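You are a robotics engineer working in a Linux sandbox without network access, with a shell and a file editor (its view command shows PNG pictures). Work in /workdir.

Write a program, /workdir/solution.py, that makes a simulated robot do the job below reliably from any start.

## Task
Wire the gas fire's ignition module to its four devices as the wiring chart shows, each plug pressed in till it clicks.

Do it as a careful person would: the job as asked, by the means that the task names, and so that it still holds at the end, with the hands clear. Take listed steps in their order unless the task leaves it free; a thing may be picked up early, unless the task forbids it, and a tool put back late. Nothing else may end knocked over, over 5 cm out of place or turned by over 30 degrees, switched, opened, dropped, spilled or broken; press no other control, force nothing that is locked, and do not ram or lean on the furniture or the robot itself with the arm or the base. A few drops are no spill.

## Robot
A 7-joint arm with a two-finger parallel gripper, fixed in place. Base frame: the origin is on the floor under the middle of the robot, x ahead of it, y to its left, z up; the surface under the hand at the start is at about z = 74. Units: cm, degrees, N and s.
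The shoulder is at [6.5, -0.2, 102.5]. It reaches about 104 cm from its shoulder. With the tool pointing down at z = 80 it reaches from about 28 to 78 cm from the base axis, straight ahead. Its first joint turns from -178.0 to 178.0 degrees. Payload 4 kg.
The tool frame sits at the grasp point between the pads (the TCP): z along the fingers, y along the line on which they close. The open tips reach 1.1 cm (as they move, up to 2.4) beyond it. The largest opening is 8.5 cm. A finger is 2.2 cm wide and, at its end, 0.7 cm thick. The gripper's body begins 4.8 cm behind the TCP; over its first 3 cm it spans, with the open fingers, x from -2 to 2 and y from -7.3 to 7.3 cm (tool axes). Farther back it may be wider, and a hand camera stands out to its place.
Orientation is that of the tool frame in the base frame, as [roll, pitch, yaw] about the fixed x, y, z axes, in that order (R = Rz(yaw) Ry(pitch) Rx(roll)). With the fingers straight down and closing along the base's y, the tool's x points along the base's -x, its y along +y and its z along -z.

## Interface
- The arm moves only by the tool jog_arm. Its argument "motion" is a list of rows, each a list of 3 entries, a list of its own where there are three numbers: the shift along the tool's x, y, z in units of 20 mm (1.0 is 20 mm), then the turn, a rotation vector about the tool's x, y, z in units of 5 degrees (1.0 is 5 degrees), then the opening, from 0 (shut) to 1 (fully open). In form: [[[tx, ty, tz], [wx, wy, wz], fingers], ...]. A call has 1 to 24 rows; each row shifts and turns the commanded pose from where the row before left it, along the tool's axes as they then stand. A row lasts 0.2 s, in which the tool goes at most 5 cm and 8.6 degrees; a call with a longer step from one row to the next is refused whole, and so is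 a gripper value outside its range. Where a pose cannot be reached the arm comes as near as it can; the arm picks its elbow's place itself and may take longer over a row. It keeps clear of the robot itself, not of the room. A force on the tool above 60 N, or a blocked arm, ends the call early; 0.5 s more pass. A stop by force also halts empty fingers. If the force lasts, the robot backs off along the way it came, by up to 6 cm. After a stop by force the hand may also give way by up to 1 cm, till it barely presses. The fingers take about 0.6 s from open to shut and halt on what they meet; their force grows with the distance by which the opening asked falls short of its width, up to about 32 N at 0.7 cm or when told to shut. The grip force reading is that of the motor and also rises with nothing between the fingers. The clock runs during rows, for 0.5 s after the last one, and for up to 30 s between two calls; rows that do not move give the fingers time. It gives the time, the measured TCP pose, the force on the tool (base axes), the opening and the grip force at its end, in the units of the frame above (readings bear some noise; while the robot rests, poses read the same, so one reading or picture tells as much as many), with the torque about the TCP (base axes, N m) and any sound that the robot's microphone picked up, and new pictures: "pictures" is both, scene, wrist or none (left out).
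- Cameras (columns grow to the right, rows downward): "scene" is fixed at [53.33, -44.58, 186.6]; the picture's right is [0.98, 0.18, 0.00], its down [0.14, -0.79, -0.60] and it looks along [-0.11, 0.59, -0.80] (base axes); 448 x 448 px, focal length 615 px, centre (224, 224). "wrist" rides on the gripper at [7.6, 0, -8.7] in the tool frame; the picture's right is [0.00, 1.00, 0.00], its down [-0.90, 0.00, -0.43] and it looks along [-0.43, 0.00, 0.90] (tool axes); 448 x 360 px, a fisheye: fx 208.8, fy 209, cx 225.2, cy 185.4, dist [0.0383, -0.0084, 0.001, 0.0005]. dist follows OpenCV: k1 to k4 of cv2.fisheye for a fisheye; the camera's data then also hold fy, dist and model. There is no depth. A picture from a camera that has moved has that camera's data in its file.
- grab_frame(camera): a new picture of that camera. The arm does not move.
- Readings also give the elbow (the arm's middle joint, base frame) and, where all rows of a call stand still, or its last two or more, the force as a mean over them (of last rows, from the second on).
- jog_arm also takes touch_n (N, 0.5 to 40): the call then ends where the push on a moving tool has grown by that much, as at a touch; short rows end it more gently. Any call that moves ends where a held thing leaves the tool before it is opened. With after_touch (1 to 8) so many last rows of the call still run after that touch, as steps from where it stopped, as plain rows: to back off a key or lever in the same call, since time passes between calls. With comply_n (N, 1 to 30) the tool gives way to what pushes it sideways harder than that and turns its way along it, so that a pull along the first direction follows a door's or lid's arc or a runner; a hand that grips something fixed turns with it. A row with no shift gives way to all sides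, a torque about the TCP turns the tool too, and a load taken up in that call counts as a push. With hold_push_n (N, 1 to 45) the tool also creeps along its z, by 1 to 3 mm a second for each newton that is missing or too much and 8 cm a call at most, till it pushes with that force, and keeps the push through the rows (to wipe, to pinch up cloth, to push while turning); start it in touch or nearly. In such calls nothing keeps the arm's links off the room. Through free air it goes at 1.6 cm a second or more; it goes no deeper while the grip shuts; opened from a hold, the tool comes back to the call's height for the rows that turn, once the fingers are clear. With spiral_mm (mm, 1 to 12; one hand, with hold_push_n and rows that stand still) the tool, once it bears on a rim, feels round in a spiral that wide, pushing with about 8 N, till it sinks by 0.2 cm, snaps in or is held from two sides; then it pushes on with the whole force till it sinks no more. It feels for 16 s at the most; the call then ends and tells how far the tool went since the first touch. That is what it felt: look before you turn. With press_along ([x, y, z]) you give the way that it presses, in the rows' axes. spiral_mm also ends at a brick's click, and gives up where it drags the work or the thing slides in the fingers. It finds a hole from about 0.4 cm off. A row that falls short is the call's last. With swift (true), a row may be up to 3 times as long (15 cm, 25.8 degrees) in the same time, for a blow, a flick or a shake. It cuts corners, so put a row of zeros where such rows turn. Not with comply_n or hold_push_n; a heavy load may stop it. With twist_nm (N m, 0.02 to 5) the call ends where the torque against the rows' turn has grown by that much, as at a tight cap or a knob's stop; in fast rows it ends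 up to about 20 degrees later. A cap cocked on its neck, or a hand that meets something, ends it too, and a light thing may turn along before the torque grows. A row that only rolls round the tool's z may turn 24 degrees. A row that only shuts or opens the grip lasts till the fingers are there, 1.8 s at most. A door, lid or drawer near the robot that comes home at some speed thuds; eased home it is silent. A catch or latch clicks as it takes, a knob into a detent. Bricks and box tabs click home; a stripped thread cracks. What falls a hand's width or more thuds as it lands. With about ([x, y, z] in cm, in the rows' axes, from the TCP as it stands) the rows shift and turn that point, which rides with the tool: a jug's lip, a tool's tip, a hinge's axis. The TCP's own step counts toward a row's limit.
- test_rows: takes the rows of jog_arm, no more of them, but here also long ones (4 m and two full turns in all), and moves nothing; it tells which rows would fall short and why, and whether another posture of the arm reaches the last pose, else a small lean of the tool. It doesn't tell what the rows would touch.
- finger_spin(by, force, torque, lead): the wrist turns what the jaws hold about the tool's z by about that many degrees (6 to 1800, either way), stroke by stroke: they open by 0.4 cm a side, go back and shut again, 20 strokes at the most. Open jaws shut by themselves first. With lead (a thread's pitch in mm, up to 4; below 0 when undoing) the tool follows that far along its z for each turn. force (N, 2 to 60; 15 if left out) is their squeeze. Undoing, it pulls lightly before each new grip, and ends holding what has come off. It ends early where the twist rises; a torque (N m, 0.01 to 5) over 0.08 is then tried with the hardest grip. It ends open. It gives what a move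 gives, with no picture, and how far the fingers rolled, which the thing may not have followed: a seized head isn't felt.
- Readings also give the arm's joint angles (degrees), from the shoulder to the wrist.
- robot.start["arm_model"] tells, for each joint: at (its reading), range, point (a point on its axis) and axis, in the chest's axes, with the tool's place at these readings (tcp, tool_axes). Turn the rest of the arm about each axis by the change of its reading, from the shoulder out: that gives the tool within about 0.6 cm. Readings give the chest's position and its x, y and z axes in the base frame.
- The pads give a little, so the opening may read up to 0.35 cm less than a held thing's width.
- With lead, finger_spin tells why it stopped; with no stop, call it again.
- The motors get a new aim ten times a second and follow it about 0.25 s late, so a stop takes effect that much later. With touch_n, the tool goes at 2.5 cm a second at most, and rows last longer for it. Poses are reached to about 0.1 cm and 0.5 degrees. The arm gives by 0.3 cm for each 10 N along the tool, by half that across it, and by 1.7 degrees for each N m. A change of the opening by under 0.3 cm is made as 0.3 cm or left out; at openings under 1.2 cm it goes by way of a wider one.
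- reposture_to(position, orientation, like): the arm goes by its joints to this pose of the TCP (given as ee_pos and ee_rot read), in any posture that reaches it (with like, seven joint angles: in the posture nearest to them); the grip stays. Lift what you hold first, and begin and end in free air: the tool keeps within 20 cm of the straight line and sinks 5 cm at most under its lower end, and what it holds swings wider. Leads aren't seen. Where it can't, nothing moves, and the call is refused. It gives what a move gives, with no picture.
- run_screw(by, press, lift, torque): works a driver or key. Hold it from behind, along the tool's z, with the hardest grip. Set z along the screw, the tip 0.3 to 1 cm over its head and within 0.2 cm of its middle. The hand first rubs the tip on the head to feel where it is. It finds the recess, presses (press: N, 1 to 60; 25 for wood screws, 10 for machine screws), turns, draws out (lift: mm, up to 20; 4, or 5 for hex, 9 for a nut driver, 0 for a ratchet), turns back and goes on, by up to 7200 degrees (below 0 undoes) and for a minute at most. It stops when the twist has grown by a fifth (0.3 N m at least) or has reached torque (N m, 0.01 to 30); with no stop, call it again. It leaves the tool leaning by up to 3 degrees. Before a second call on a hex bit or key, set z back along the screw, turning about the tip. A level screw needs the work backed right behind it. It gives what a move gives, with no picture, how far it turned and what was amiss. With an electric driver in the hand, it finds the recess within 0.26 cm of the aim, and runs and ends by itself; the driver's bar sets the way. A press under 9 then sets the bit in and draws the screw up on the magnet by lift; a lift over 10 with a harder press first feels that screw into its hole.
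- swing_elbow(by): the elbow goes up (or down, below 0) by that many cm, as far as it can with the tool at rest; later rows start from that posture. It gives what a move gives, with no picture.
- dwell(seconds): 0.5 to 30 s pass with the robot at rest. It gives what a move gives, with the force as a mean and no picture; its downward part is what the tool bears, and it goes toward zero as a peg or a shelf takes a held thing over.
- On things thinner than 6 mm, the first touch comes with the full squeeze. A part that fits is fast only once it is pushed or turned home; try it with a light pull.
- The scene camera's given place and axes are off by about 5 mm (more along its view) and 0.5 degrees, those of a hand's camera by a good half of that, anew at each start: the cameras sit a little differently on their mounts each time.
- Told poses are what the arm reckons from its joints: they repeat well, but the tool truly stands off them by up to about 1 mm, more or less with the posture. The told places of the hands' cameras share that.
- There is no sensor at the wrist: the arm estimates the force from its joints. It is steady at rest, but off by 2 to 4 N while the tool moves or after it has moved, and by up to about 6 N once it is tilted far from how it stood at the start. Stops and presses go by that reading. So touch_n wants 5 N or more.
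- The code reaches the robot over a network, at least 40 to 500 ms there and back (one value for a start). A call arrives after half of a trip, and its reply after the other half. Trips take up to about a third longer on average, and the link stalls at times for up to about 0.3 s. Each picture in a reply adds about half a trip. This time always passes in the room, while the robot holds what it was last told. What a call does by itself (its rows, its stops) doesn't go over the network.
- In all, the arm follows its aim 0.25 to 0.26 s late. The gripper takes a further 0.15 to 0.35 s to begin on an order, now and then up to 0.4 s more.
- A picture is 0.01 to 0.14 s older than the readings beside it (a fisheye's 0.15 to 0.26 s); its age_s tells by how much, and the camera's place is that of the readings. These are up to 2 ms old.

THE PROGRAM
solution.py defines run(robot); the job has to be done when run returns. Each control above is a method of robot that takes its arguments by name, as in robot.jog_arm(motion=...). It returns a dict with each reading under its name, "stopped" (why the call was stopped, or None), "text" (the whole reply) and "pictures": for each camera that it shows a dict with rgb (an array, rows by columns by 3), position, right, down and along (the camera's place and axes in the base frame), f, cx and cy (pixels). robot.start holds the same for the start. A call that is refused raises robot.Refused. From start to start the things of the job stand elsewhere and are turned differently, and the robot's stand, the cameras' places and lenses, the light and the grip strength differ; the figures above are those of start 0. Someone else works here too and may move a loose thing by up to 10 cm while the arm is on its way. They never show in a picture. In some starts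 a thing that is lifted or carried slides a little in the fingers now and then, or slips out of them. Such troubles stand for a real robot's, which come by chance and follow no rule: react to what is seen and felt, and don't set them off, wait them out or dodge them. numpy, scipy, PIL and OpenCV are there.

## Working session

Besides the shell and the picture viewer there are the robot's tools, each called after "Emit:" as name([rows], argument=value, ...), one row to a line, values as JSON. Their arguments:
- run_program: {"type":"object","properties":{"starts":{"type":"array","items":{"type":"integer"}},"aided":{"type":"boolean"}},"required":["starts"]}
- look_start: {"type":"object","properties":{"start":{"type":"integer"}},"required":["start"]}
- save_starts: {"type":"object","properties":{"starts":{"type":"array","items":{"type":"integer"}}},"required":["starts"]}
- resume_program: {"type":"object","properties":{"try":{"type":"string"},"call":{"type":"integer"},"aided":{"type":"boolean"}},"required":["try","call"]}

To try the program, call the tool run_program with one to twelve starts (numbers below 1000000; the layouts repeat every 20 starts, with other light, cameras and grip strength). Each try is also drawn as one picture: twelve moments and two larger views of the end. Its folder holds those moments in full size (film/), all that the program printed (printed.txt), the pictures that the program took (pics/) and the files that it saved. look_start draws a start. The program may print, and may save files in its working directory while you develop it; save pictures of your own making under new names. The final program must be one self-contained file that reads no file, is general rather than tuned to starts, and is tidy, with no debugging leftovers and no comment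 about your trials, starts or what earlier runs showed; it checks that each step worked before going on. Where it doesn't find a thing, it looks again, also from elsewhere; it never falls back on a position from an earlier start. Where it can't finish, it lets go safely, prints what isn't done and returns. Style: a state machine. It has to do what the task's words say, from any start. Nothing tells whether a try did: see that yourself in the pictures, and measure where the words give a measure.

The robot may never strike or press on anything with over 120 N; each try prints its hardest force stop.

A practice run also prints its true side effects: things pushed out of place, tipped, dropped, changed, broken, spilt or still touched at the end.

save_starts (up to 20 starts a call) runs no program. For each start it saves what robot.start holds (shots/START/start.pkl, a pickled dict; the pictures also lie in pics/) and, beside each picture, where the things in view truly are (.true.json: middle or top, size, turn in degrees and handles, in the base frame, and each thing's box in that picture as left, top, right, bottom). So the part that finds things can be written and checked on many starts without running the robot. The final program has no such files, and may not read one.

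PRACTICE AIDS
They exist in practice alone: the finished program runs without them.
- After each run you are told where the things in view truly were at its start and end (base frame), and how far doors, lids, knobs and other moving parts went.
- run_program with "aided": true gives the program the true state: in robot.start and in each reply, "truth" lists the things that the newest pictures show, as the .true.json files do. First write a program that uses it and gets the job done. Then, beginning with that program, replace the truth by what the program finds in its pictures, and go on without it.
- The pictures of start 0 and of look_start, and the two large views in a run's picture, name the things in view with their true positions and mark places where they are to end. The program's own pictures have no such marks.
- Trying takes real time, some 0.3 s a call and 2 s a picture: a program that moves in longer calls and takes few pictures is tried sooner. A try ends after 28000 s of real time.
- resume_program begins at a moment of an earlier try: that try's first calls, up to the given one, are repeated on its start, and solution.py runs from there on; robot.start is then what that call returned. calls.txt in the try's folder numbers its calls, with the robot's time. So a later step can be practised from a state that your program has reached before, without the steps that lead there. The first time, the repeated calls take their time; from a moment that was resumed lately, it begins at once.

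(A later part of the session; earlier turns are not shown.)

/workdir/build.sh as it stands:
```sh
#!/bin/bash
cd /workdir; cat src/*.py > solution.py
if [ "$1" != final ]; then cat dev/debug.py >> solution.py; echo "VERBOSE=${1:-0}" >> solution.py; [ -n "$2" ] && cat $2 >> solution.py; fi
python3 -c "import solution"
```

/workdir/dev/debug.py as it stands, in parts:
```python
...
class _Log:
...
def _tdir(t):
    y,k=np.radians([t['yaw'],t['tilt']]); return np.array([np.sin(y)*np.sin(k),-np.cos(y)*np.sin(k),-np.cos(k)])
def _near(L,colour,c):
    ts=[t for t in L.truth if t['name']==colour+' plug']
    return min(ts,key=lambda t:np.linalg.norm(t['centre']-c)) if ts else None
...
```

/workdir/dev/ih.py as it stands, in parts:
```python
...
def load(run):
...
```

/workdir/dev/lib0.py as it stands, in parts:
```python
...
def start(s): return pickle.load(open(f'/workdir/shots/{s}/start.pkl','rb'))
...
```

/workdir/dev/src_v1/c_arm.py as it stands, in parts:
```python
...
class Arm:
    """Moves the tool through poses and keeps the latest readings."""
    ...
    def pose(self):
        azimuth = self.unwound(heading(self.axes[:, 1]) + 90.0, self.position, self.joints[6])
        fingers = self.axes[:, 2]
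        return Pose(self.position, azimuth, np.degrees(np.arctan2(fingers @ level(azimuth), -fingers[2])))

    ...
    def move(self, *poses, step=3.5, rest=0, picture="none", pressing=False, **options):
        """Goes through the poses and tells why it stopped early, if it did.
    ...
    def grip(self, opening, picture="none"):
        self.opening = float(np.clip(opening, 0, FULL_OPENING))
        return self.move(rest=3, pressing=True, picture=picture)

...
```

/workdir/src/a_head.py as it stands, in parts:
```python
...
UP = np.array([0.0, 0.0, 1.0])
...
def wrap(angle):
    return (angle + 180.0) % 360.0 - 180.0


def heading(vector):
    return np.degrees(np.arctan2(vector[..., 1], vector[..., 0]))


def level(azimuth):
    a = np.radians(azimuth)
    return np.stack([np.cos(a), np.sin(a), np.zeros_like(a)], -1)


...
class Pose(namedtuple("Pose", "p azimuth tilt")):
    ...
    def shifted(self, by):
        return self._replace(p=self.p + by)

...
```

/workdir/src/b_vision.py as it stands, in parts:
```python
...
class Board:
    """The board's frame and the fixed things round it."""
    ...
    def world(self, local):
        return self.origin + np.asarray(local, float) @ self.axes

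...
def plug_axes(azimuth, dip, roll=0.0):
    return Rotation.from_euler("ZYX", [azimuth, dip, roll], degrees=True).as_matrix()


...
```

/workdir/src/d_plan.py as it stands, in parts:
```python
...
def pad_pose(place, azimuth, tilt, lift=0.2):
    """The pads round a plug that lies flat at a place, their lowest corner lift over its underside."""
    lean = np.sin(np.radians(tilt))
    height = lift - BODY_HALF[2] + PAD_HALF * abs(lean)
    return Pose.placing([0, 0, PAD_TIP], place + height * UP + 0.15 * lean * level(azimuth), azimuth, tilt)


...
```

```bash
cd /workdir; cut -c1-230 runs/009_start2/printed.txt | head -90; echo ======; cut -c1-230 runs/009_start1/printed.txt | head -130
```

```text
  board [ 31.27 -10.06  73.99] -0.17 [ 0.25  0.14 -0.05] [-0.22 -0.06 -0.09]
[survey] #8
    t=39 filled [] covered [] h []
  SOCKET 6 try 1 g [ 17.82 -21.6    0.63] az169 dip-0 m0.85 | err [-0.08 -0.11  0.02] ang 1 tilt 90 cost 1.9
    pick tilt 0 open 3.0 cost 0.0 az -191; seat [ 23.5 -20. ] az -105 straight -172 cost 1.3
    check_grip #26: w 1.27 reserve 1.19 face [ 1.5  -1.33 -0.06] true off [-0.   -0.06  0.08] tilt 90 
    aim #29: w 1.27 reserve 1.25 face [ 1.49 -1.38 -0.12] true off [-0.02 -0.15  0.07] tilt 4 lean -155
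    press: -0.83/-1 0.04/-1s 0.15/5 0.35/7 0.48/11 0.57/16 0.85/16! 1.00/21 1.02/27
[survey] #41
    g [15.83 -8.59  0.98] az-7 dip11 m0.91 | err [-0.03 -0.09 -0.03] ang 104 tilt 79
    t=111 filled [6] covered [] h []
  SOCKET 5 try 1 g [15.84 -8.58  0.97] az-7 dip12 m0.91 | err [-0.02 -0.08 -0.03] ang 104 tilt 79 cost 1.9
    pick tilt 0 open 3.0 cost 0.0 az -7; seat [ 23.5 -10. ] az 15 straight 90 cost 1.4
    check_grip #58: w 1.33 reserve -0.46 face [ 1.5  -1.34  0.02] true off [0.02 0.04 0.08] tilt 90 
    check_grip #61: w 1.33 reserve -0.10 face [ 1.5  -1.31  0.04] true off [0.02 0.08 0.08] tilt 90 
    check_grip #64: w 1.33 reserve 0.74 face [ 1.5  -1.36  0.03] true off [0.08 0.04 0.08] tilt 90 
    aim #68: w 1.33 reserve 0.76 face [ 1.5  -1.33 -0.01] true off [ 0.01 -0.02  0.07] tilt 1 lean 65
    press: -0.78/-1 0.35/-4s 0.36/4 0.41/10 0.52/15 0.91/13! 0.91/20 0.92/28
[survey] #79
    t=177 filled [5, 6] covered [] h []
  SOCKET 1 try 1 r [ 15.4  -16.05   0.63] az-180 dip-0 m0.91 | err [ 0.02 -0.05  0.02] ang 0 tilt 90 cost 3.3
    pick tilt 0 open 3.0 cost 0.0 az -180; seat [16.  8.] az 75 straight 130 cost 2.3
    check_grip #97: w 1.33 reserve -0.19 face [ 1.5  -1.31  0.03] true off [0.08 0.03 0.08] tilt 87 
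    check_grip #100: w 1.33 reserve 0.06 face [ 1.5  -1.33  0.09] true off [0.03 0.05 0.08] tilt 87 
    check_grip #103: w 1.33 reserve 0.33 face [ 1.5  -1.33  0.05] true off [0.02 0.08 0.08] tilt 87 
    aim #106: w 1.27 reserve 0.30 face [ 1.5  -1.31  0.09] true off [-0.03  0.12  0.06] tilt 3 lean 90
    press: -0.84/-0 0.11/-1s 0.21/2 0.41/6 0.53/10 0.82/10 0.95/13! 0.95/22
[survey] #117
    r [13.07 -3.4   0.6 ] az-55 dip-3 m0.90 | err [ 0.02 -0.1  -0.  ] ang 121 tilt 90
    t=262 filled [1, 5, 6] covered [] h [('r', 0.1, 3)]
  SOCKET 2 try 1 r [13.04 -3.38  0.63] az-56 dip0 m0.92 | err [-0.   -0.08  0.02] ang 121 tilt 90 cost 1.1
    pick tilt 0 open 3.0 cost 0.0 az -56; seat [16. -4.] az -75 straight -90 cost 0.6
    check_grip #134: w 1.27 reserve 0.66 face [ 1.5  -1.37 -0.07] true off [-0.02 -0.    0.18] tilt 89 
    aim #137: w 1.27 reserve 0.63 face [ 1.5  -1.32 -0.12] true off [-0.01 -0.09  0.07] tilt 0 lean -68
    press: -0.81/-0 0.33/-3s 0.33/4 0.41/10 0.46/15 0.54/20 0.94/20! 0.94/26 0.94/34
[survey] #149
    t=321 filled [1, 2, 5, 6] covered [] h [('r', 0.1, 2), ('r', 0.1, 2)]
  SOCKET 0 try 1 b [20.87 14.14  0.63] az179 dip-0 m0.94 | err [ 0.08 -0.08  0.02] ang 0 tilt 90 cost 3.0
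    pick tilt 0 open 3.0 cost 0.0 az 179; seat [23.5 14. ] az 105 straight 137 cost 1.2
    check_grip #167: w 1.33 reserve 1.42 face [ 1.5  -1.4   0.02] true off [-0.   -0.03  0.08] tilt 90 
    check_grip #170: w 1.33 reserve 1.75 face [ 1.5  -1.36  0.19] true off [0.01 0.11 0.08] tilt 90 
    check_grip #173: w 1.33 reserve 1.69 face [ 1.5  -1.38  0.15] true off [0.07 0.08 0.08] tilt 90 
    check_grip #176: w 1.33 reserve 1.56 face [ 1.5  -1.43  0.02] true off [-0.02  0.05  0.08] tilt 91 
    check_grip #179: w 1.33 reserve 1.67 face [ 1.5  -1.41  0.05] true off [ 0.06 -0.04  0.08] tilt 91 
lean_back: the plug will not sit well in the jaws
[recover] #179
[survey] #181
    t=388 filled [1, 2, 5, 6] covered [] h [('r', 0.1, 2), ('r', 0.1, 2)]
  SOCKET 0 try 2 b [22.39 18.13  0.63] az134 dip-0 m0.95 | err [ 0.11 -0.1   0.02] ang 1 tilt 90 cost 1.4
    pick tilt 0 open 3.0 cost 0.0 az 134; seat [22. 16.] az 105 straight 136 cost 0.7
    check_grip #198: w 1.33 reserve 1.53 face [ 1.5  -1.38 -0.01] true off [0.08 0.01 0.08] tilt 90 
    check_grip #201: w 1.27 reserve 1.63 face [ 1.5  -1.4   0.07] true off [-0.04  0.02  0.08] tilt 90 
    check_grip #204: w 1.33 reserve 1.74 face [ 1.5  -1.38  0.1 ] true off [0.02 0.02 0.08] tilt 90 
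    check_grip #207: w 1.33 reserve 1.63 face [ 1.5  -1.41 -0.01] true off [0.06 0.03 0.08] tilt 90 
    check_grip #210: w 1.33 reserve 1.65 face [ 1.5  -1.4   0.08] true off [0.06 0.05 0.08] tilt 90 
lean_back: the plug will not sit well in the jaws
[recover] #210
[survey] #212
    t=451 filled [1, 2, 5, 6] covered [] h [('r', 0.1, 2), ('r', 0.1, 2)]
  SOCKET 0 try 3 b [20.9  20.31  0.63] az135 dip-0 m0.96 | err [ 0.03 -0.01  0.02] ang 1 tilt 90 cost 1.9
    pick tilt 12 open 3.0 cost 0.5 az 135; seat [16. 18.] az 120 straight 136 cost 0.5
    check_grip #229: w 1.33 reserve 0.53 face [ 1.5  -1.31  0.07] true off [0.05 0.01 0.08] tilt 90 
    aim #232: w 1.33 reserve 0.38 face [ 1.5  -1.25  0.1 ] true off [ 0.11  0.09 -0.08] tilt 1 lean 116
    press: -0.83/-0 0.37/-0s 0.38/7 0.62/8 0.84/10! 0.84/19 0.84/27
[survey] #242
    b [18.08  2.66  0.69] az-56 dip-3 m0.92 | err [-0.05 -0.05  0.08] ang 39 tilt 90
    t=516 filled [0, 1, 2, 5, 6] covered [] h [('r', 0.1, 2), ('r', 0.1, 2)]
  SOCKET 3 try 1 b [18.08  2.68  0.63] az-56 dip0 m0.93 | err [-0.04 -0.03  0.02] ang 38 tilt 90 cost 1.9
    pick tilt 0 open 3.0 cost 0.0 az -56; seat [17.5  6. ] az -60 straight -90 cost 1.4
    check_grip #258: w 1.27 reserve 0.67 face [ 1.5  -1.35 -0.06] true off [0.02 0.01 0.08] tilt 90 
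    aim #261: w 1.27 reserve 0.66 face [ 1.5  -1.34 -0.04] true off [ 0.05  0.03 -0.04] tilt 1 lean -32
    press: -0.81/-1 0.36/-2s 0.36/6 0.48/11 0.85/10! 0.89/15 0.88/24
[survey] #271
    t=568 filled [0, 1, 2, 3, 5, 6] covered [] h [('r', 0.1, 2), ('r', 0.1, 2)]
  SOCKET 7 try 1 y [19.9  30.78  0.63] az158 dip-0 m0.93 | err [ 0.06 -0.04  0.02] ang 0 tilt 90 cost 5.6
    pick tilt 0 open 3.0 cost 1.0 az 158; seat [16. -8.] az -75 straight -110 cost 2.8
    check_grip #289: w 1.33 reserve 1.29 face [ 1.5  -1.36 -0.09] true off [ 0.04 -0.08  0.08] tilt 90 
    check_grip #292: w 1.33 reserve 0.79 face [ 1.5  -1.36 -0.09] true off [0.04 0.02 0.08] tilt 90 
    aim #295: w 1.33 reserve 0.77 face [ 1.5  -1.26 -0.13] true off [ 0.13 -0.01  0.03] tilt 1 lean -112
    press: -0.75/1 0.36/1s 0.36/6 0.59/8 0.85/8! 0.86/14 0.85/21
[survey] #305
    t=645 filled [0, 1, 2, 3, 5, 6, 7] covered [] h [('r', 0.1, 2), ('r', 0.1, 2)]
  SOCKET 4 try 1 y [12.75  1.85  0.86] az54 dip9 m0.87 | err [ 0.02 -0.04 -0.05] ang 0 tilt 81 cost 4.4
    pick tilt 0 open 3.0 cost 0.0 az 54; seat [17.5 -6. ] az 60 straight 90 cost 4.0
    check_grip #321: w 1.33 reserve 1.67 face [ 1.5  -1.39 -0.03] true off [0.03 0.01 0.08] tilt 90 
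    check_grip #324: w 1.33 reserve 1.71 face [ 1.5  -1.41 -0.04] true off [0.03 0.02 0.08] tilt 90 
    check_grip #327: w 1.33 reserve 1.54 face [ 1.5  -1.39  0.03] true off [ 0.06 -0.04  0.08] tilt 90 
    check_grip #330: w 1.33 reserve 1.31 face [ 1.5  -1.41  0.03] true off [0.04 0.05 0.08] tilt 90 
    check_grip #333: w 1.33 reserve 1.45 face [ 1.5  -1.44  0.05] true off [0.04 0.   0.08] tilt 90 
lean_back: the plug will not sit well in the jaws
======
  board [39.86 18.55 74.13] 44.82 [-0.11  0.09 -0.48] [-0.06  0.33  0.11]
[survey] #7
    t=37 filled [] covered [] h []
  SOCKET 6 try 1 g [ 17.93 -31.01   0.63] az179 dip0 m0.91 | err [ 0.03 -0.01  0.16] ang 0 tilt 90 cost 2.7
    pick tilt 0 open 3.0 cost 0.9 az -181; seat [ 16. -30.] az -120 straight -200 cost 1.6
    check_grip #24: w 1.33 reserve 1.60 face [ 1.5  -1.32 -0.33] true off [ 0.1  -0.22 -0.06] tilt 90 
    check_grip #27: w 1.33 reserve 1.53 face [ 1.5  -1.33 -0.09] true off [ 0.13 -0.05 -0.06] tilt 90 
    check_grip #30: w 1.33 reserve 1.57 face [ 1.5  -1.35 -0.06] true off [ 0.14 -0.1  -0.06] tilt 90 
    check_grip #33: w 1.33 reserve 1.62 face [ 1.5  -1.33 -0.23] true off [ 0.15 -0.15 -0.06] tilt 90 
    check_grip #36: w 1.33 reserve 1.57 face [ 1.5  -1.35 -0.17] true off [ 0.12 -0.11 -0.06] tilt 90 
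lean_back: the plug will not sit well in the jaws
[recover] #36
[survey] #38
    t=110 filled [] covered [] h []
  SOCKET 6 try 2 g [ 13.84 -33.78   0.63] az-153 dip0 m0.91 | err [ 0.08 -0.05  0.16] ang 0 tilt 90 cost 1.8
    pick tilt 0 open 3.0 cost 0.4 az -153; seat [ 14.5 -30. ] az -120 straight -200 cost 1.0
    check_grip #55: w 1.33 reserve 1.62 face [ 1.5  -1.32 -0.26] true off [ 0.16 -0.13 -0.06] tilt 90 
    check_grip #58: w 1.33 reserve 1.57 face [ 1.5  -1.34 -0.02] true off [ 0.14 -0.02 -0.06] tilt 90 
    check_grip #61: w 1.33 reserve 1.62 face [ 1.5  -1.33 -0.17] true off [ 0.18 -0.12 -0.06] tilt 90 
    check_grip #64: w 1.28 reserve 1.55 face [ 1.5  -1.35  0.05] true off [ 0.17  0.01 -0.06] tilt 90 
    check_grip #67: w 1.33 reserve 1.61 face [ 1.5  -1.35 -0.05] true off [ 0.15 -0.03 -0.06] tilt 90 
lean_back: the plug will not sit well in the jaws
[recover] #67
[survey] #69
    t=180 filled [] covered [] h []
  SOCKET 6 try 3 g [ 12.33 -33.77   0.63] az-152 dip0 m0.92 | err [ 0.01 -0.02  0.16] ang 0 tilt 90 cost 1.7
    pick tilt 0 open 3.0 cost 0.0 az -152; seat [ 14.5 -30. ] az -120 straight -199 cost 1.0
    check_grip #86: w 1.33 reserve 1.57 face [ 1.5  -1.33 -0.13] true off [ 0.11 -0.09 -0.06] tilt 90 
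    check_grip #89: w 1.33 reserve -1.02 face [ 1.51 -0.71  0.02] true off [ 2.9  -0.25 -0.06] tilt 90 
    check_grip #92: w 0.55 reserve 2.43 face [ 1.5  -1.4   0.13] true off [ 0.1   0.11 -0.06] tilt 93 
    check_grip #95: w 0.61 reserve 2.34 face [ 1.5  -1.38  0.32] true off [ 0.03  0.15 -0.06] tilt 93 
    check_grip #98: w 0.64 reserve 2.39 face [ 1.5  -1.37  0.35] true off [-0.07  0.19  0.14] tilt 91 
lean_back: the plug will not sit well in the jaws
[recover] #98
[survey] #100
    t=257 filled [] covered [] h []
  SOCKET 5 try 1 g [ 12.47 -32.04   0.63] az-167 dip0 m0.89 | err [-0.01 -0.09  0.16] ang 0 tilt 90 cost 2.5
    pick tilt 0 open 3.0 cost 0.9 az -167; seat [ 16. -30.] az -120 straight -217 cost 1.7
    check_grip #117: w 1.33 reserve 1.55 face [ 1.5  -1.33 -0.12] true off [ 0.21 -0.06 -0.06] tilt 90 
    check_grip #120: w 1.33 reserve 1.64 face [ 1.5  -1.34 -0.12] true off [ 0.16 -0.07 -0.06] tilt 90 
    check_grip #123: w 1.33 reserve 1.60 face [ 1.5  -1.32 -0.25] true off [ 0.16 -0.2  -0.06] tilt 90 
    check_grip #126: w 1.33 reserve 1.58 face [ 1.5  -1.35 -0.11] true off [ 0.13 -0.07 -0.06] tilt 90 
    check_grip #129: w 1.33 reserve 1.58 face [ 1.5  -1.34 -0.21] true off [ 0.18 -0.13 -0.06] tilt 90 
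lean_back: the plug will not sit well in the jaws
[recover] #129
[survey] #131
    t=329 filled [] covered [] h []
  SOCKET 5 try 2 g [ 13.73 -33.88   0.63] az-151 dip0 m0.91 | err [ 0.08 -0.1   0.16] ang 0 tilt 90 cost 2.5
    pick tilt 0 open 3.0 cost 0.0 az -151; seat [ 16. -30.] az -120 straight -217 cost 1.6
    check_grip #148: w 1.33 reserve 1.62 face [ 1.5  -1.34 -0.14] true off [ 0.09 -0.11 -0.06] tilt 90 
    check_grip #151: w 1.33 reserve 1.53 face [ 1.51 -1.32 -0.07] true off [ 0.17 -0.04 -0.06] tilt 90 
    check_grip #154: w 1.33 reserve 1.59 face [ 1.5  -1.34 -0.11] true off [ 0.1  -0.03 -0.06] tilt 90 
    check_grip #157: w 1.33 reserve 1.58 face [ 1.5  -1.33 -0.11] true off [ 0.15 -0.03 -0.06] tilt 90 
    check_grip #160: w 1.33 reserve 1.59 face [ 1.5  -1.34 -0.  ] true off [ 0.08  0.02 -0.06] tilt 90 
lean_back: the plug will not sit well in the jaws
[recover] #160
[survey] #162
    t=408 filled [] covered [] h []
  SOCKET 5 try 3 g [ 13.91 -33.74   0.63] az-150 dip0 m0.91 | err [0.11 0.02 0.16] ang 0 tilt 90 cost 2.5
    pick tilt 0 open 3.0 cost 0.0 az -150; seat [ 16. -30.] az -120 straight -217 cost 1.6
    check_grip #179: w 1.33 reserve 1.59 face [ 1.5  -1.33 -0.3 ] true off [ 0.18 -0.21 -0.06] tilt 90 
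    check_grip #182: w 1.33 reserve 1.59 face [ 1.5  -1.33 -0.11] true off [ 0.14 -0.11 -0.06] tilt 90 
    check_grip #185: w 1.33 reserve 1.57 face [ 1.5  -1.34 -0.1 ] true off [ 0.17 -0.09 -0.06] tilt 90 
    check_grip #188: w 1.33 reserve 1.58 face [ 1.5  -1.32 -0.11] true off [ 0.13 -0.1  -0.06] tilt 90 
    check_grip #191: w 1.33 reserve 1.57 face [ 1.5  -1.35 -0.09] true off [ 0.13 -0.06 -0.06] tilt 90 
lean_back: the plug will not sit well in the jaws
[recover] #191
[survey] #193
    t=482 filled [] covered [] h []
  SOCKET 1 try 1 r [ 20.68 -13.2    0.63] az-179 dip0 m0.95 | err [ 0.03 -0.04  0.16] ang 1 tilt 90 cost 2.9
    pick tilt 0 open 3.0 cost 0.0 az -179; seat [20.5 14. ] az 30 straight 143 cost 1.9
    check_grip #211: w 1.28 reserve -0.04 face [ 1.5  -1.22 -0.06] true off [ 0.13 -0.01  0.14] tilt 81 
    check_grip #214: w 1.28 reserve 0.14 face [ 1.5  -1.26 -0.07] true off [0.06 0.   0.24] tilt 82 
    check_grip #217: w 1.33 reserve 0.34 face [ 1.5  -1.26 -0.08] true off [ 0.05 -0.01  0.24] tilt 81 
    aim #220: w 1.33 reserve 0.26 face [ 1.5  -1.24 -0.1 ] true off [ 0.08 -0.08  0.22] tilt 8 lean 117
    press: -0.80/2 0.15/1s 0.34/3 0.39/9 0.44/15 0.54/22 0.58/25 0.64/29 1.18/25! 1.26/30 1.39/35 1.38/43
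[survey] #235
    r [17.87 -1.56  0.64] az-40 dip-0 m0.96 | err [ 0.03 -0.06  0.17] ang 179 tilt 90
    t=581 filled [1] covered [] h [('r', 0.1, 2)]
  SOCKET 2 try 1 r [17.86 -1.54  0.63] az-40 dip-0 m0.95 | err [ 0.01 -0.05  0.16] ang 180 tilt 90 cost 0.9
    pick tilt 0 open 3.0 cost 0.0 az -40; seat [17.5 -2. ] az -60 straight -90 cost 0.4
    check_grip #252: w 1.33 reserve 1.01 face [ 1.5  -1.37  0.03] true off [ 0.06  0.1  -0.06] tilt 90 
    aim #255: w 1.33 reserve 0.99 face [ 1.5  -1.34 -0.06] true off [ 0.14 -0.04 -0.06] tilt 1 lean -89
    press: -0.77/-1 0.42/-2s 0.42/5 0.54/8 0.80/9 0.99/13! 1.01/20
[survey] #265
    t=644 filled [1, 2] covered [] h [('r', 0.1, 2)]
  SOCKET 0 try 1 b [18.05  7.44  0.63] az-159 dip0 m0.95 | err [ 0.12 -0.05  0.16] ang 1 tilt 90 cost 2.7
    pick tilt 0 open 3.0 cost 0.0 az -159; seat [19. 28.] az -15 straight 161 cost 1.9
    check_grip #283: w 1.28 reserve 0.85 face [ 1.49 -1.53 -0.09] true off [-0.12  0.1   0.34] tilt 92 
    aim #287: w 1.28 reserve 0.69 face [ 1.5  -1.43 -0.09] true off [ 0.03 -0.11  0.35] tilt 5 lean 138
    press: -0.84/-0 -0.84/-0 0.11/1s 0.11/6 0.11/13 -0.19/-1 -0.80/-1 0.11/1s 0.11/8 0.10/15 -0.21/-0 -0.79/-0 0.32/-1s 0.31/5 0.45/9 0.53/14 0.59/19 1.00/17! 0.99/24 1.00/30
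[survey] #310
    b [ 7.32 18.88  1.01] az-100 dip-0 m0.87 | err [ 0.04 -0.    0.24] ang 179 tilt 90
    t=740 filled [0, 1, 2] covered [] h [('r', 0.1, 2), ('b', 0.1, 3)]
  SOCKET 7 try 1 y [21.99 32.78  0.63] az162 dip0 m0.94 | err [0.15 0.01 0.16] ang 1 tilt 90 cost 5.8
    pick tilt 0 open 3.0 cost 1.0 az 162; seat [ 23.5 -10. ] az 15 straight -105 cost 3.0
    check_grip #328: w 1.36 reserve 1.62 face [ 1.5  -1.39 -0.52] true off [ 0.16 -0.29 -0.06] tilt 90 
    check_grip #331: w 1.33 reserve 1.32 face [ 1.5  -1.37  0.01] true off [ 0.17  0.   -0.06] tilt 90 
    check_grip #334: w 1.33 reserve 1.35 face [ 1.5  -1.37  0.  ] true off [ 0.19  0.04 -0.06] tilt 90 
    check_grip #337: w 1.33 reserve 1.30 face [ 1.5  -1.39 -0.04] true off [ 0.16 -0.03 -0.06] tilt 90 
    check_grip #340: w 1.33 reserve 1.18 face [ 1.5  -1.38  0.02] true off [ 0.19 -0.03 -0.06] tilt 90 
    aim #345: w 1.33 reserve 1.11 face [ 1.49 -1.32 -0.04] true off [ 0.23 -0.07 -0.2 ] tilt 2 lean -109
    press: -0.81/-0 0.33/5 0.44/11 0.49/13 0.92/12! 0.96/17 0.97/20
[survey] #355
    b [ 7.34 18.87  1.  ] az-101 dip0 m0.89 | err [0.07 0.01 0.23] ang 179 tilt 90
    t=840 filled [0, 1, 2, 7] covered [] h [('r', 0.1, 2), ('b', 0.1, 3)]
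  SOCKET 4 try 1 y [12.09  3.28  0.85] az63 dip8 m0.86 | err [ 0.12 -0.1   0.08] ang 0 tilt 82 cost 1.8
    pick tilt 0 open 3.0 cost 0.0 az 63; seat [17.5 -6. ] az 60 straight 90 cost 1.4
    check_grip #371: w 1.36 reserve 1.64 face [ 1.48 -1.28 -0.65] true off [ 0.22 -0.46  0.04] tilt 89 
    check_grip #374: w 1.36 reserve 1.62 face [ 1.5  -1.37 -0.51] true off [ 0.26 -0.29 -0.06] tilt 90 
    check_grip #377: w 1.36 reserve 1.64 face [ 1.5  -1.37 -0.53] true off [ 0.23 -0.39 -0.06] tilt 89 
    check_grip #380: w 1.28 reserve 1.28 face [ 1.5  -1.37 -0.03] true off [ 0.24  0.01 -0.06] tilt 90 
    check_grip #383: w 1.28 reserve 0.91 face [ 1.5  -1.38 -0.02] true off [ 0.23  0.01 -0.06] tilt 90 
    aim #386: w 1.33 reserve 0.85 face [ 1.5  -1.32 -0.09] true off [ 0.27 -0.02 -0.14] tilt 1 lean 11
    press: -0.76/-3 -0.87/-3 -0.75/-2 0.23/-3s 0.23/2 0.26/8 0.36/12 0.68/14! 0.81/16 0.84/22
[survey] #399
    b [ 7.34 18.83  1.04] az-100 dip-2 m0.89 | err [ 0.09 -0.02  0.27] ang 178 tilt 90
    t=920 filled [0, 1, 2, 4, 7] covered [] h [('r', 0.1, 2), ('b', 0.1, 3)]
choose: no plug to take
[recover] #405
[survey] #407
    b [ 7.35 18.84  1.02] az-100 dip-0 m0.86 | err [ 0.09 -0.    0.25] ang 179 tilt 90
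    t=935 filled [0, 1, 2, 4, 7] covered [] h [('r', 0.1, 2), ('b', 0.1, 3)]
choose: no plug to take
[recover] #412
[survey] #414
    b [ 7.33 18.87  1.  ] az-101 dip-0 m0.86 | err [0.06 0.   0.23] ang 179 tilt 90
    t=950 filled [0, 1, 2, 4, 7] covered [] h [('r', 0.1, 2), ('b', 0.1, 3)]
choose: no plug to take
[recover] #419
```

View /workdir/runs/009_start2/film.png

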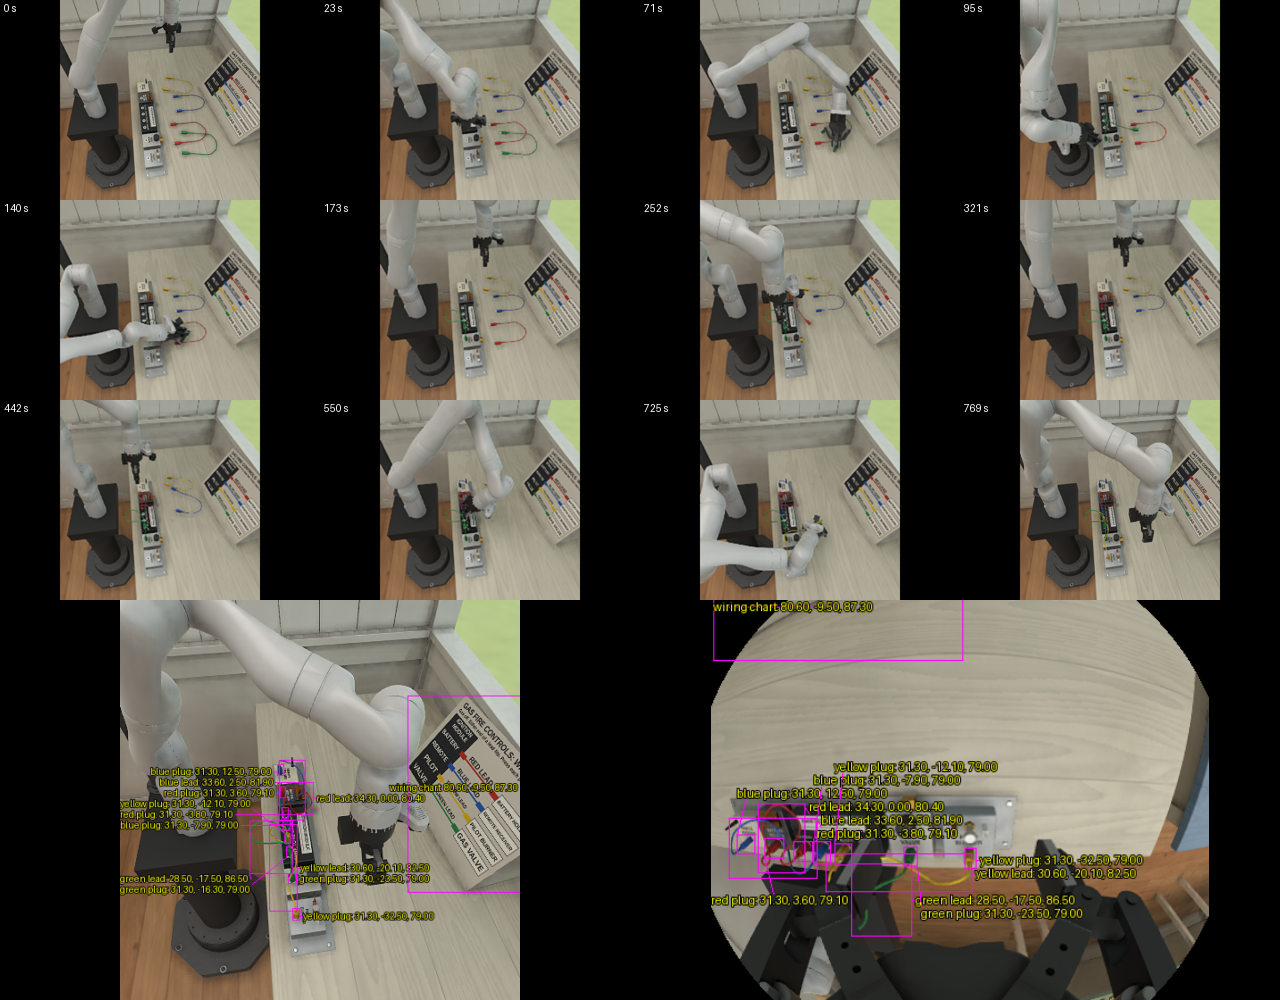

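View /workdir/runs/009_start1/film.png

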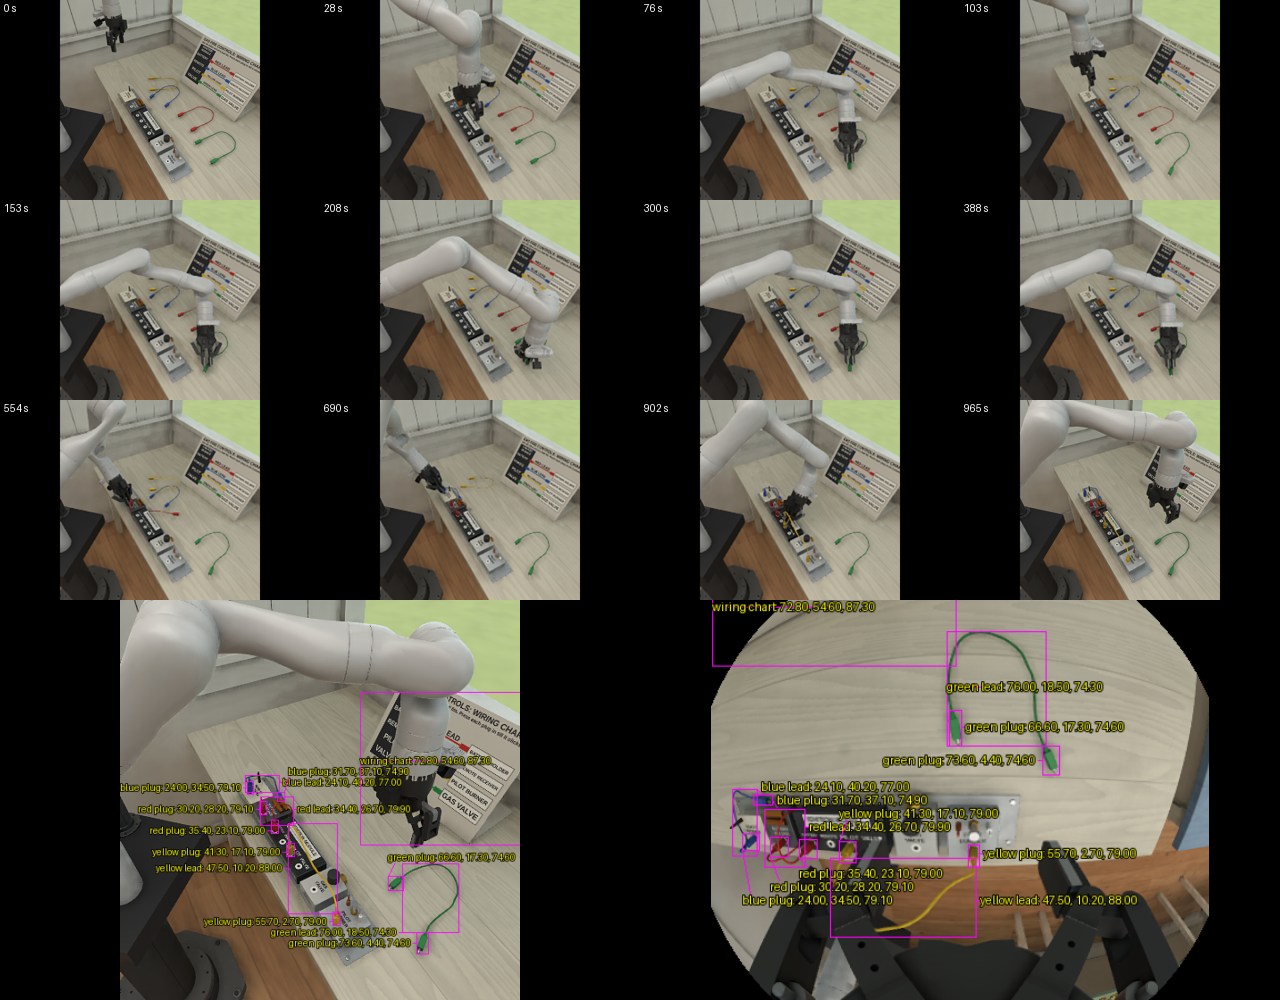

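```bash
cd /workdir; sed -n 14,28p runs/009_start1/calls.txt | cut -c1-200; cat > dev/x1.py <<'E'
def run(robot):
    L=_Log(robot); print(list(robot.start.keys()))
    if 'arm_model' not in robot.start: robot.start['arm_model']=MODEL
    arm=Arm(L); arm.opening=0
    b=Board(39.86,18.55,74.0,44.82); place=b.world([16,-30,.63]); az=arm.pose.azimuth
    def rep(s):
        t=_near(L,'green',place); print(s,'w %.2f'%arm.width,plug_axes(az,0).T@(t['centre']-place),'skew %.0f'%wrap(heading(_tdir(t))-az),t['tilt'])
    arm.move(rest=2,picture='wrist'); rep('down')
    arm.grip(GAP,picture='wrist'); rep('open')
    for t in (14,28,42,57):
        arm.move(pad_pose(place,az,t-7),pad_pose(place,az,t),picture='wrist'); rep(t)
    arm.grip(0,picture='wrist'); rep('shut')
    arm.grip(GAP,picture='wrist'); rep('open')
    arm.move(pad_pose(place+.8*level(az),az,57),picture='wrist'); rep('fwd')
    arm.grip(0,picture='wrist'); rep('shut')
GAP=1.73
E
python3 - <<'E'
import pickle,numpy as np
m=pickle.load(open('/workdir/shots/1/start.pkl','rb'))['arm_model']
open('/workdir/dev/x1.py','a').write('MODEL=%r\n'%{'point':np.array(m['point']).tolist()})
import json
print([ (s,[t['foot_top_z'][0] for t in json.load(open(f'/workdir/shots/{s}/pics/000_scene.true.json'))['things'] if 'plug' in t['name']][:2], pickle.load(open(f'/workdir/shots/{s}/start.pkl','rb'))['chest position']) for s in range(20)])
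E
./build.sh 0 dev/x1.py
```

```text
14 49.9 s jog_arm
15 54.0 s jog_arm
16 54.8 s test_rows
17 56.1 s jog_arm
18 57.8 s jog_arm
19 59.7 s jog_arm
20 62.9 s jog_arm
21 64.4 s jog_arm
22 66.7 s jog_arm
23 69.5 s jog_arm
24 71.2 s jog_arm
25 73.2 s jog_arm
26 74.3 s jog_arm
27 76.0 s jog_arm
28 78.0 s jog_arm
[(0, [74.0, 74.0], [-0.01, -0.01, 102.49]), (1, [74.0, 74.0], [0.0, -0.01, 102.49]), (2, [74.0, 74.0], [-0.0, -0.0, 102.47]), (3, [74.0, 74.0], [0.01, -0.01, 102.47]), (4, [74.0, 74.0], [-0.0, -0.01, 102.48]), (5, [74.0, 74.0], [-0.01, 0.01, 102.47]), (6, [74.0, 74.0], [0.01, 0.01, 102.47]), (7, [74.0, 74.0], [-0.01, 0.01, 102.49]), (8, [74.0, 74.0], [-0.01, 0.01, 102.48]), (9, [74.0, 74.0], [-0.02, 0.01, 102.49]), (10, [74.0, 74.0], [-0.0, -0.0, 102.48]), (11, [74.0, 74.0], [-0.01, 0.01, 102.48]), (12, [74.0, 74.0], [0.0, 0.0, 102.48]), (13, [74.0, 74.0], [-0.0, 0.02, 102.48]), (14, [74.0, 74.0], [-0.01, -0.0, 102.49]), (15, [74.0, 74.0], [-0.01, 0.0, 102.47]), (16, [74.0, 74.0], [-0.01, -0.01, 102.49]), (17, [74.0, 74.0], [0.01, -0.01, 102.48]), (18, [74.0, 74.0], [0.0, -0.01, 102.48]), (19, [74.0, 74.0], [0.01, 0.0, 102.47])]
```

Emit:
resume_program(try="009_start1", call=21, aided=true)

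```text
start 1: the program ran to its end; ended at 82 s after 10 calls; force stops 0; side effects: gc green plug b is still touched; picture: runs/010_start1/film.png
truly, at the start (base frame, cm): red lead middle [67.0, 34.9, 74.3]; red plug middle [55.9, 31.5, 74.6], turned -45.0 degrees; red plug middle [63.8, 23.8, 74.6], turned -45.0 degrees; blue lead middle [46.5, 48.1, 74.3]; blue plug middle [37.3, 41.1, 74.6], turned -24.0 degrees; blue plug middle [47.3, 36.6, 74.6], turned -24.0 degrees; yellow lead middle [43.7, 55.4, 74.4]; yellow plug middle [32.2, 57.2, 74.6], turned -70.0 degrees; yellow plug middle [35.9, 46.8, 74.7], turned -71.0 degrees; green lead middle [77.9, 20.3, 74.3]; green plug middle [66.8, 17.2, 74.6], turned -46.0 degrees; green plug middle [74.4, 9.2, 74.6], turned -46.0 degrees
truly, at the end (base frame, cm): red lead middle [67.0, 34.9, 74.3]; red plug middle [55.9, 31.5, 74.6], turned -45.0 degrees; red plug middle [63.8, 23.8, 74.6], turned -45.0 degrees; blue lead middle [46.5, 48.1, 74.3]; blue plug middle [37.3, 41.1, 74.6], turned -24.0 degrees; blue plug middle [47.3, 36.6, 74.6], turned -24.0 degrees; yellow lead middle [43.7, 55.4, 74.4]; yellow plug middle [35.9, 46.8, 74.7], turned -71.0 degrees; green lead middle [74.9, 20.0, 74.3]; green plug middle [72.7, 6.7, 74.7], turned 5.0 degrees; wiring chart middle [72.8, 54.6, 87.3], turned -39.0 degrees
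['stopped', 'text', 'time', 'ee_pos', 'ee_rot', 'contact_force', 'torque', 'gripper_width', 'grip_force', 'joint angles', 'elbow', "joints allow a turn about the tool's z of", 'chest position', 'chest axes', 'truth', 'pictures', 'arm_model']
down w 1.33 [ 0.03 -0.07  0.07] skew 0 90
open w 1.68 [ 0.13 -0.09 -0.03] skew -11 90
14 w 1.68 [ 0.35 -0.05  0.07] skew -11 90
28 w 1.71 [ 0.54 -0.1   0.17] skew -13 90
42 w 1.71 [ 0.59 -0.32 -0.03] skew -23 90
57 w 1.71 [ 0.66 -0.44  0.07] skew -26 90
shut w 1.33 [ 1.05 -0.13  0.07] skew -4 90
open w 1.68 [ 0.85 -0.49  0.07] skew -28 90
fwd w 1.71 [ 1.58 -0.47 -0.03] skew -28 90
shut w 1.36 [ 1.88 -0.14  0.07] skew -10 90
```

```bash
cd /workdir; cat > dev/crop.py <<'E'
import cv2,numpy as np,glob,sys
d=glob.glob(f'/workdir/runs/{int(sys.argv[1]):03d}_*')[0]
fs=sorted(glob.glob(d+'/pics/*_wrist.png'))[-int(sys.argv[2]):]
r=[]
for f in fs:
    im=cv2.imread(f)[130:300,180:270]; im=(255*(im/255.)**0.7).astype(np.uint8)
    im=cv2.resize(im,None,fx=3.5,fy=3.5,interpolation=cv2.INTER_CUBIC); cv2.putText(im,f[-13:-10],(4,16),0,.5,(255,0,255)); r.append(im)
while len(r)%5: r.append(r[0]*0)
cv2.imwrite('/workdir/v/a.png',np.vstack([np.hstack(r[i:i+5]) for i in range(0,len(r),5)]))
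E
python3 dev/crop.py 10 10
```

```text
(no output)
```

View /workdir/v/a.png

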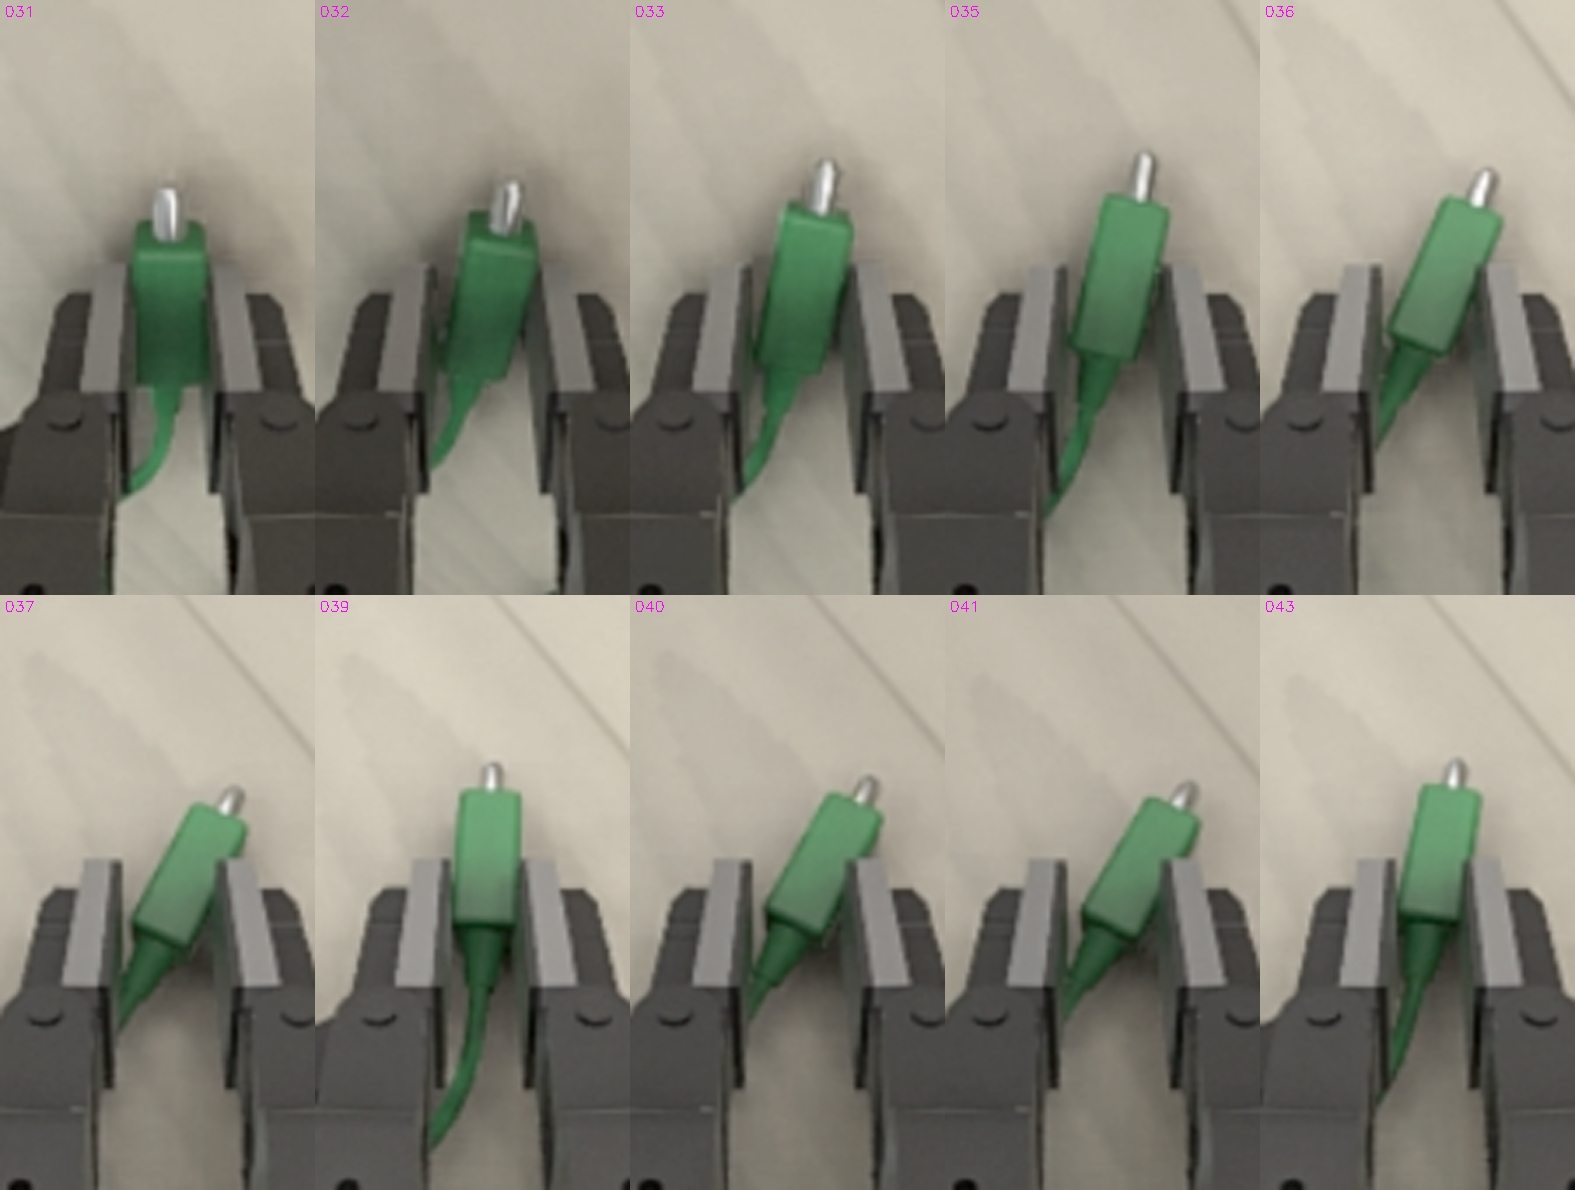

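```bash
cd /workdir; sed -i 's/^GAP=1.73/GAP=1.48/' dev/x1.py; ./build.sh 0 dev/x1.py
```

```text
(no output)
```

Emit:
resume_program(try="009_start1", call=21, aided=true)

```text
start 1: the program ran to its end; ended at 81 s after 10 calls; force stops 0; side effects: gc green plug b is still touched; picture: runs/011_start1/film.png
truly, at the start (base frame, cm): red lead middle [67.0, 34.9, 74.3]; red plug middle [55.9, 31.5, 74.6], turned -45.0 degrees; red plug middle [63.8, 23.8, 74.6], turned -45.0 degrees; blue lead middle [46.5, 48.1, 74.3]; blue plug middle [37.3, 41.1, 74.6], turned -24.0 degrees; blue plug middle [47.3, 36.6, 74.6], turned -24.0 degrees; yellow lead middle [43.7, 55.4, 74.4]; yellow plug middle [32.2, 57.2, 74.6], turned -70.0 degrees; yellow plug middle [35.9, 46.8, 74.7], turned -71.0 degrees; green lead middle [77.9, 20.3, 74.3]; green plug middle [66.8, 17.2, 74.6], turned -46.0 degrees; green plug middle [74.4, 9.2, 74.6], turned -46.0 degrees
truly, at the end (base frame, cm): red lead middle [67.0, 34.9, 74.3]; red plug middle [55.9, 31.5, 74.6], turned -45.0 degrees; red plug middle [63.8, 23.8, 74.6], turned -45.0 degrees; blue lead middle [46.5, 48.1, 74.3]; blue plug middle [37.3, 41.1, 74.6], turned -24.0 degrees; blue plug middle [47.3, 36.6, 74.6], turned -24.0 degrees; yellow lead middle [43.7, 55.4, 74.4]; yellow plug middle [35.9, 46.8, 74.7], turned -71.0 degrees; green lead middle [74.4, 20.2, 74.3]; green plug middle [72.8, 7.0, 74.7], turned 15.0 degrees; wiring chart middle [72.8, 54.6, 87.3], turned -39.0 degrees
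['stopped', 'text', 'time', 'ee_pos', 'ee_rot', 'contact_force', 'torque', 'gripper_width', 'grip_force', 'joint angles', 'elbow', "joints allow a turn about the tool's z of", 'chest position', 'chest axes', 'truth', 'pictures', 'arm_model']
down w 1.33 [ 0.03 -0.07  0.07] skew 0 90
open w 1.51 [ 0.25 -0.02 -0.03] skew -6 90
14 w 1.51 [0.37 0.05 0.07] skew -6 90
28 w 1.51 [ 0.44 -0.07  0.17] skew -6 91
42 w 1.51 [ 0.54 -0.1   0.07] skew -10 89
57 w 1.51 [ 0.61 -0.22  0.07] skew -14 90
shut w 1.33 [0.69 0.07 0.07] skew 1 89
open w 1.51 [ 0.61 -0.22  0.07] skew -16 90
fwd w 1.51 [ 1.34 -0.2   0.07] skew -15 90
shut w 1.33 [1.61 0.03 0.07] skew 0 90
```

```bash
cd /workdir; cat > dev/x1.py <<'E'
def run(robot):
    L=_Log(robot)
    arm=Arm(L); arm.opening=0
    b=Board(39.86,18.55,74.0,44.82); place=b.world([16,-30,.63]); az=arm.pose.azimuth
    def rep(s):
        t=_near(L,'green',place); print(s,'w %.2f'%arm.width,plug_axes(az,0).T@(t['centre']-place),'skew %.0f'%wrap(heading(_tdir(t))-az),t['tilt'])
    arm.grip(GAP)
    arm.move(*[pad_pose(place,az,t) for t in range(7,58,7)])
    arm.grip(0,picture='wrist'); rep('shut')
    arm.grip(3.2,picture='wrist'); rep('wide')
    arm.move(pad_pose(place+1.0*level(az),az,57),picture='wrist'); rep('fwd 1')
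    arm.grip(0,picture='wrist'); rep('shut')
    now=arm.pose
    arm.move(now.shifted(1.5*UP),pad_pose(place+level(az)+1.5*UP,az+35,57),now.shifted(1.5*UP),now,picture='wrist'); rep('overturned')
    arm.grip(3.2,picture='wrist'); rep('wide')
GAP=1.48
E
./build.sh 0 dev/x1.py
```

```text
(no output)
```

Emit:
resume_program(try="009_start1", call=21, aided=true)

```text
start 1: the program ran to its end; ended at 81 s after 8 calls; force stops 0; side effects: none; picture: runs/012_start1/film.png
truly, at the start (base frame, cm): red lead middle [67.0, 34.9, 74.3]; red plug middle [55.9, 31.5, 74.6], turned -45.0 degrees; red plug middle [63.8, 23.8, 74.6], turned -45.0 degrees; blue lead middle [46.5, 48.1, 74.3]; blue plug middle [37.3, 41.1, 74.6], turned -24.0 degrees; blue plug middle [47.3, 36.6, 74.6], turned -24.0 degrees; yellow lead middle [43.7, 55.4, 74.4]; yellow plug middle [32.2, 57.2, 74.6], turned -70.0 degrees; yellow plug middle [35.9, 46.8, 74.7], turned -71.0 degrees; green lead middle [77.9, 20.3, 74.3]; green plug middle [66.8, 17.2, 74.6], turned -46.0 degrees; green plug middle [74.4, 9.2, 74.6], turned -46.0 degrees
truly, at the end (base frame, cm): red lead middle [67.0, 34.9, 74.3]; red plug middle [55.9, 31.5, 74.6], turned -45.0 degrees; red plug middle [63.8, 23.8, 74.6], turned -45.0 degrees; blue lead middle [46.5, 48.1, 74.3]; blue plug middle [37.3, 41.1, 74.6], turned -24.0 degrees; blue plug middle [47.3, 36.6, 74.6], turned -24.0 degrees; yellow lead middle [43.7, 55.4, 74.4]; yellow plug middle [35.9, 46.8, 74.7], turned -71.0 degrees; green lead middle [75.2, 20.5, 74.3]; green plug middle [72.8, 7.3, 74.6], turned -13.0 degrees; wiring chart middle [72.8, 54.6, 87.3], turned -39.0 degrees
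shut w 1.33 [0.69 0.07 0.07] skew 1 90
wide w 3.19 [ 0.64 -0.12 -0.03] skew -37 90
fwd 1 w 3.19 [ 0.64 -0.12 -0.03] skew -38 90
shut w 1.33 [1.29 0.01 0.07] skew 2 90
overturned w 1.33 [1.29 0.01 0.07] skew 1 90
wide w 3.19 [ 1.32  0.11 -0.03] skew -28 90
```

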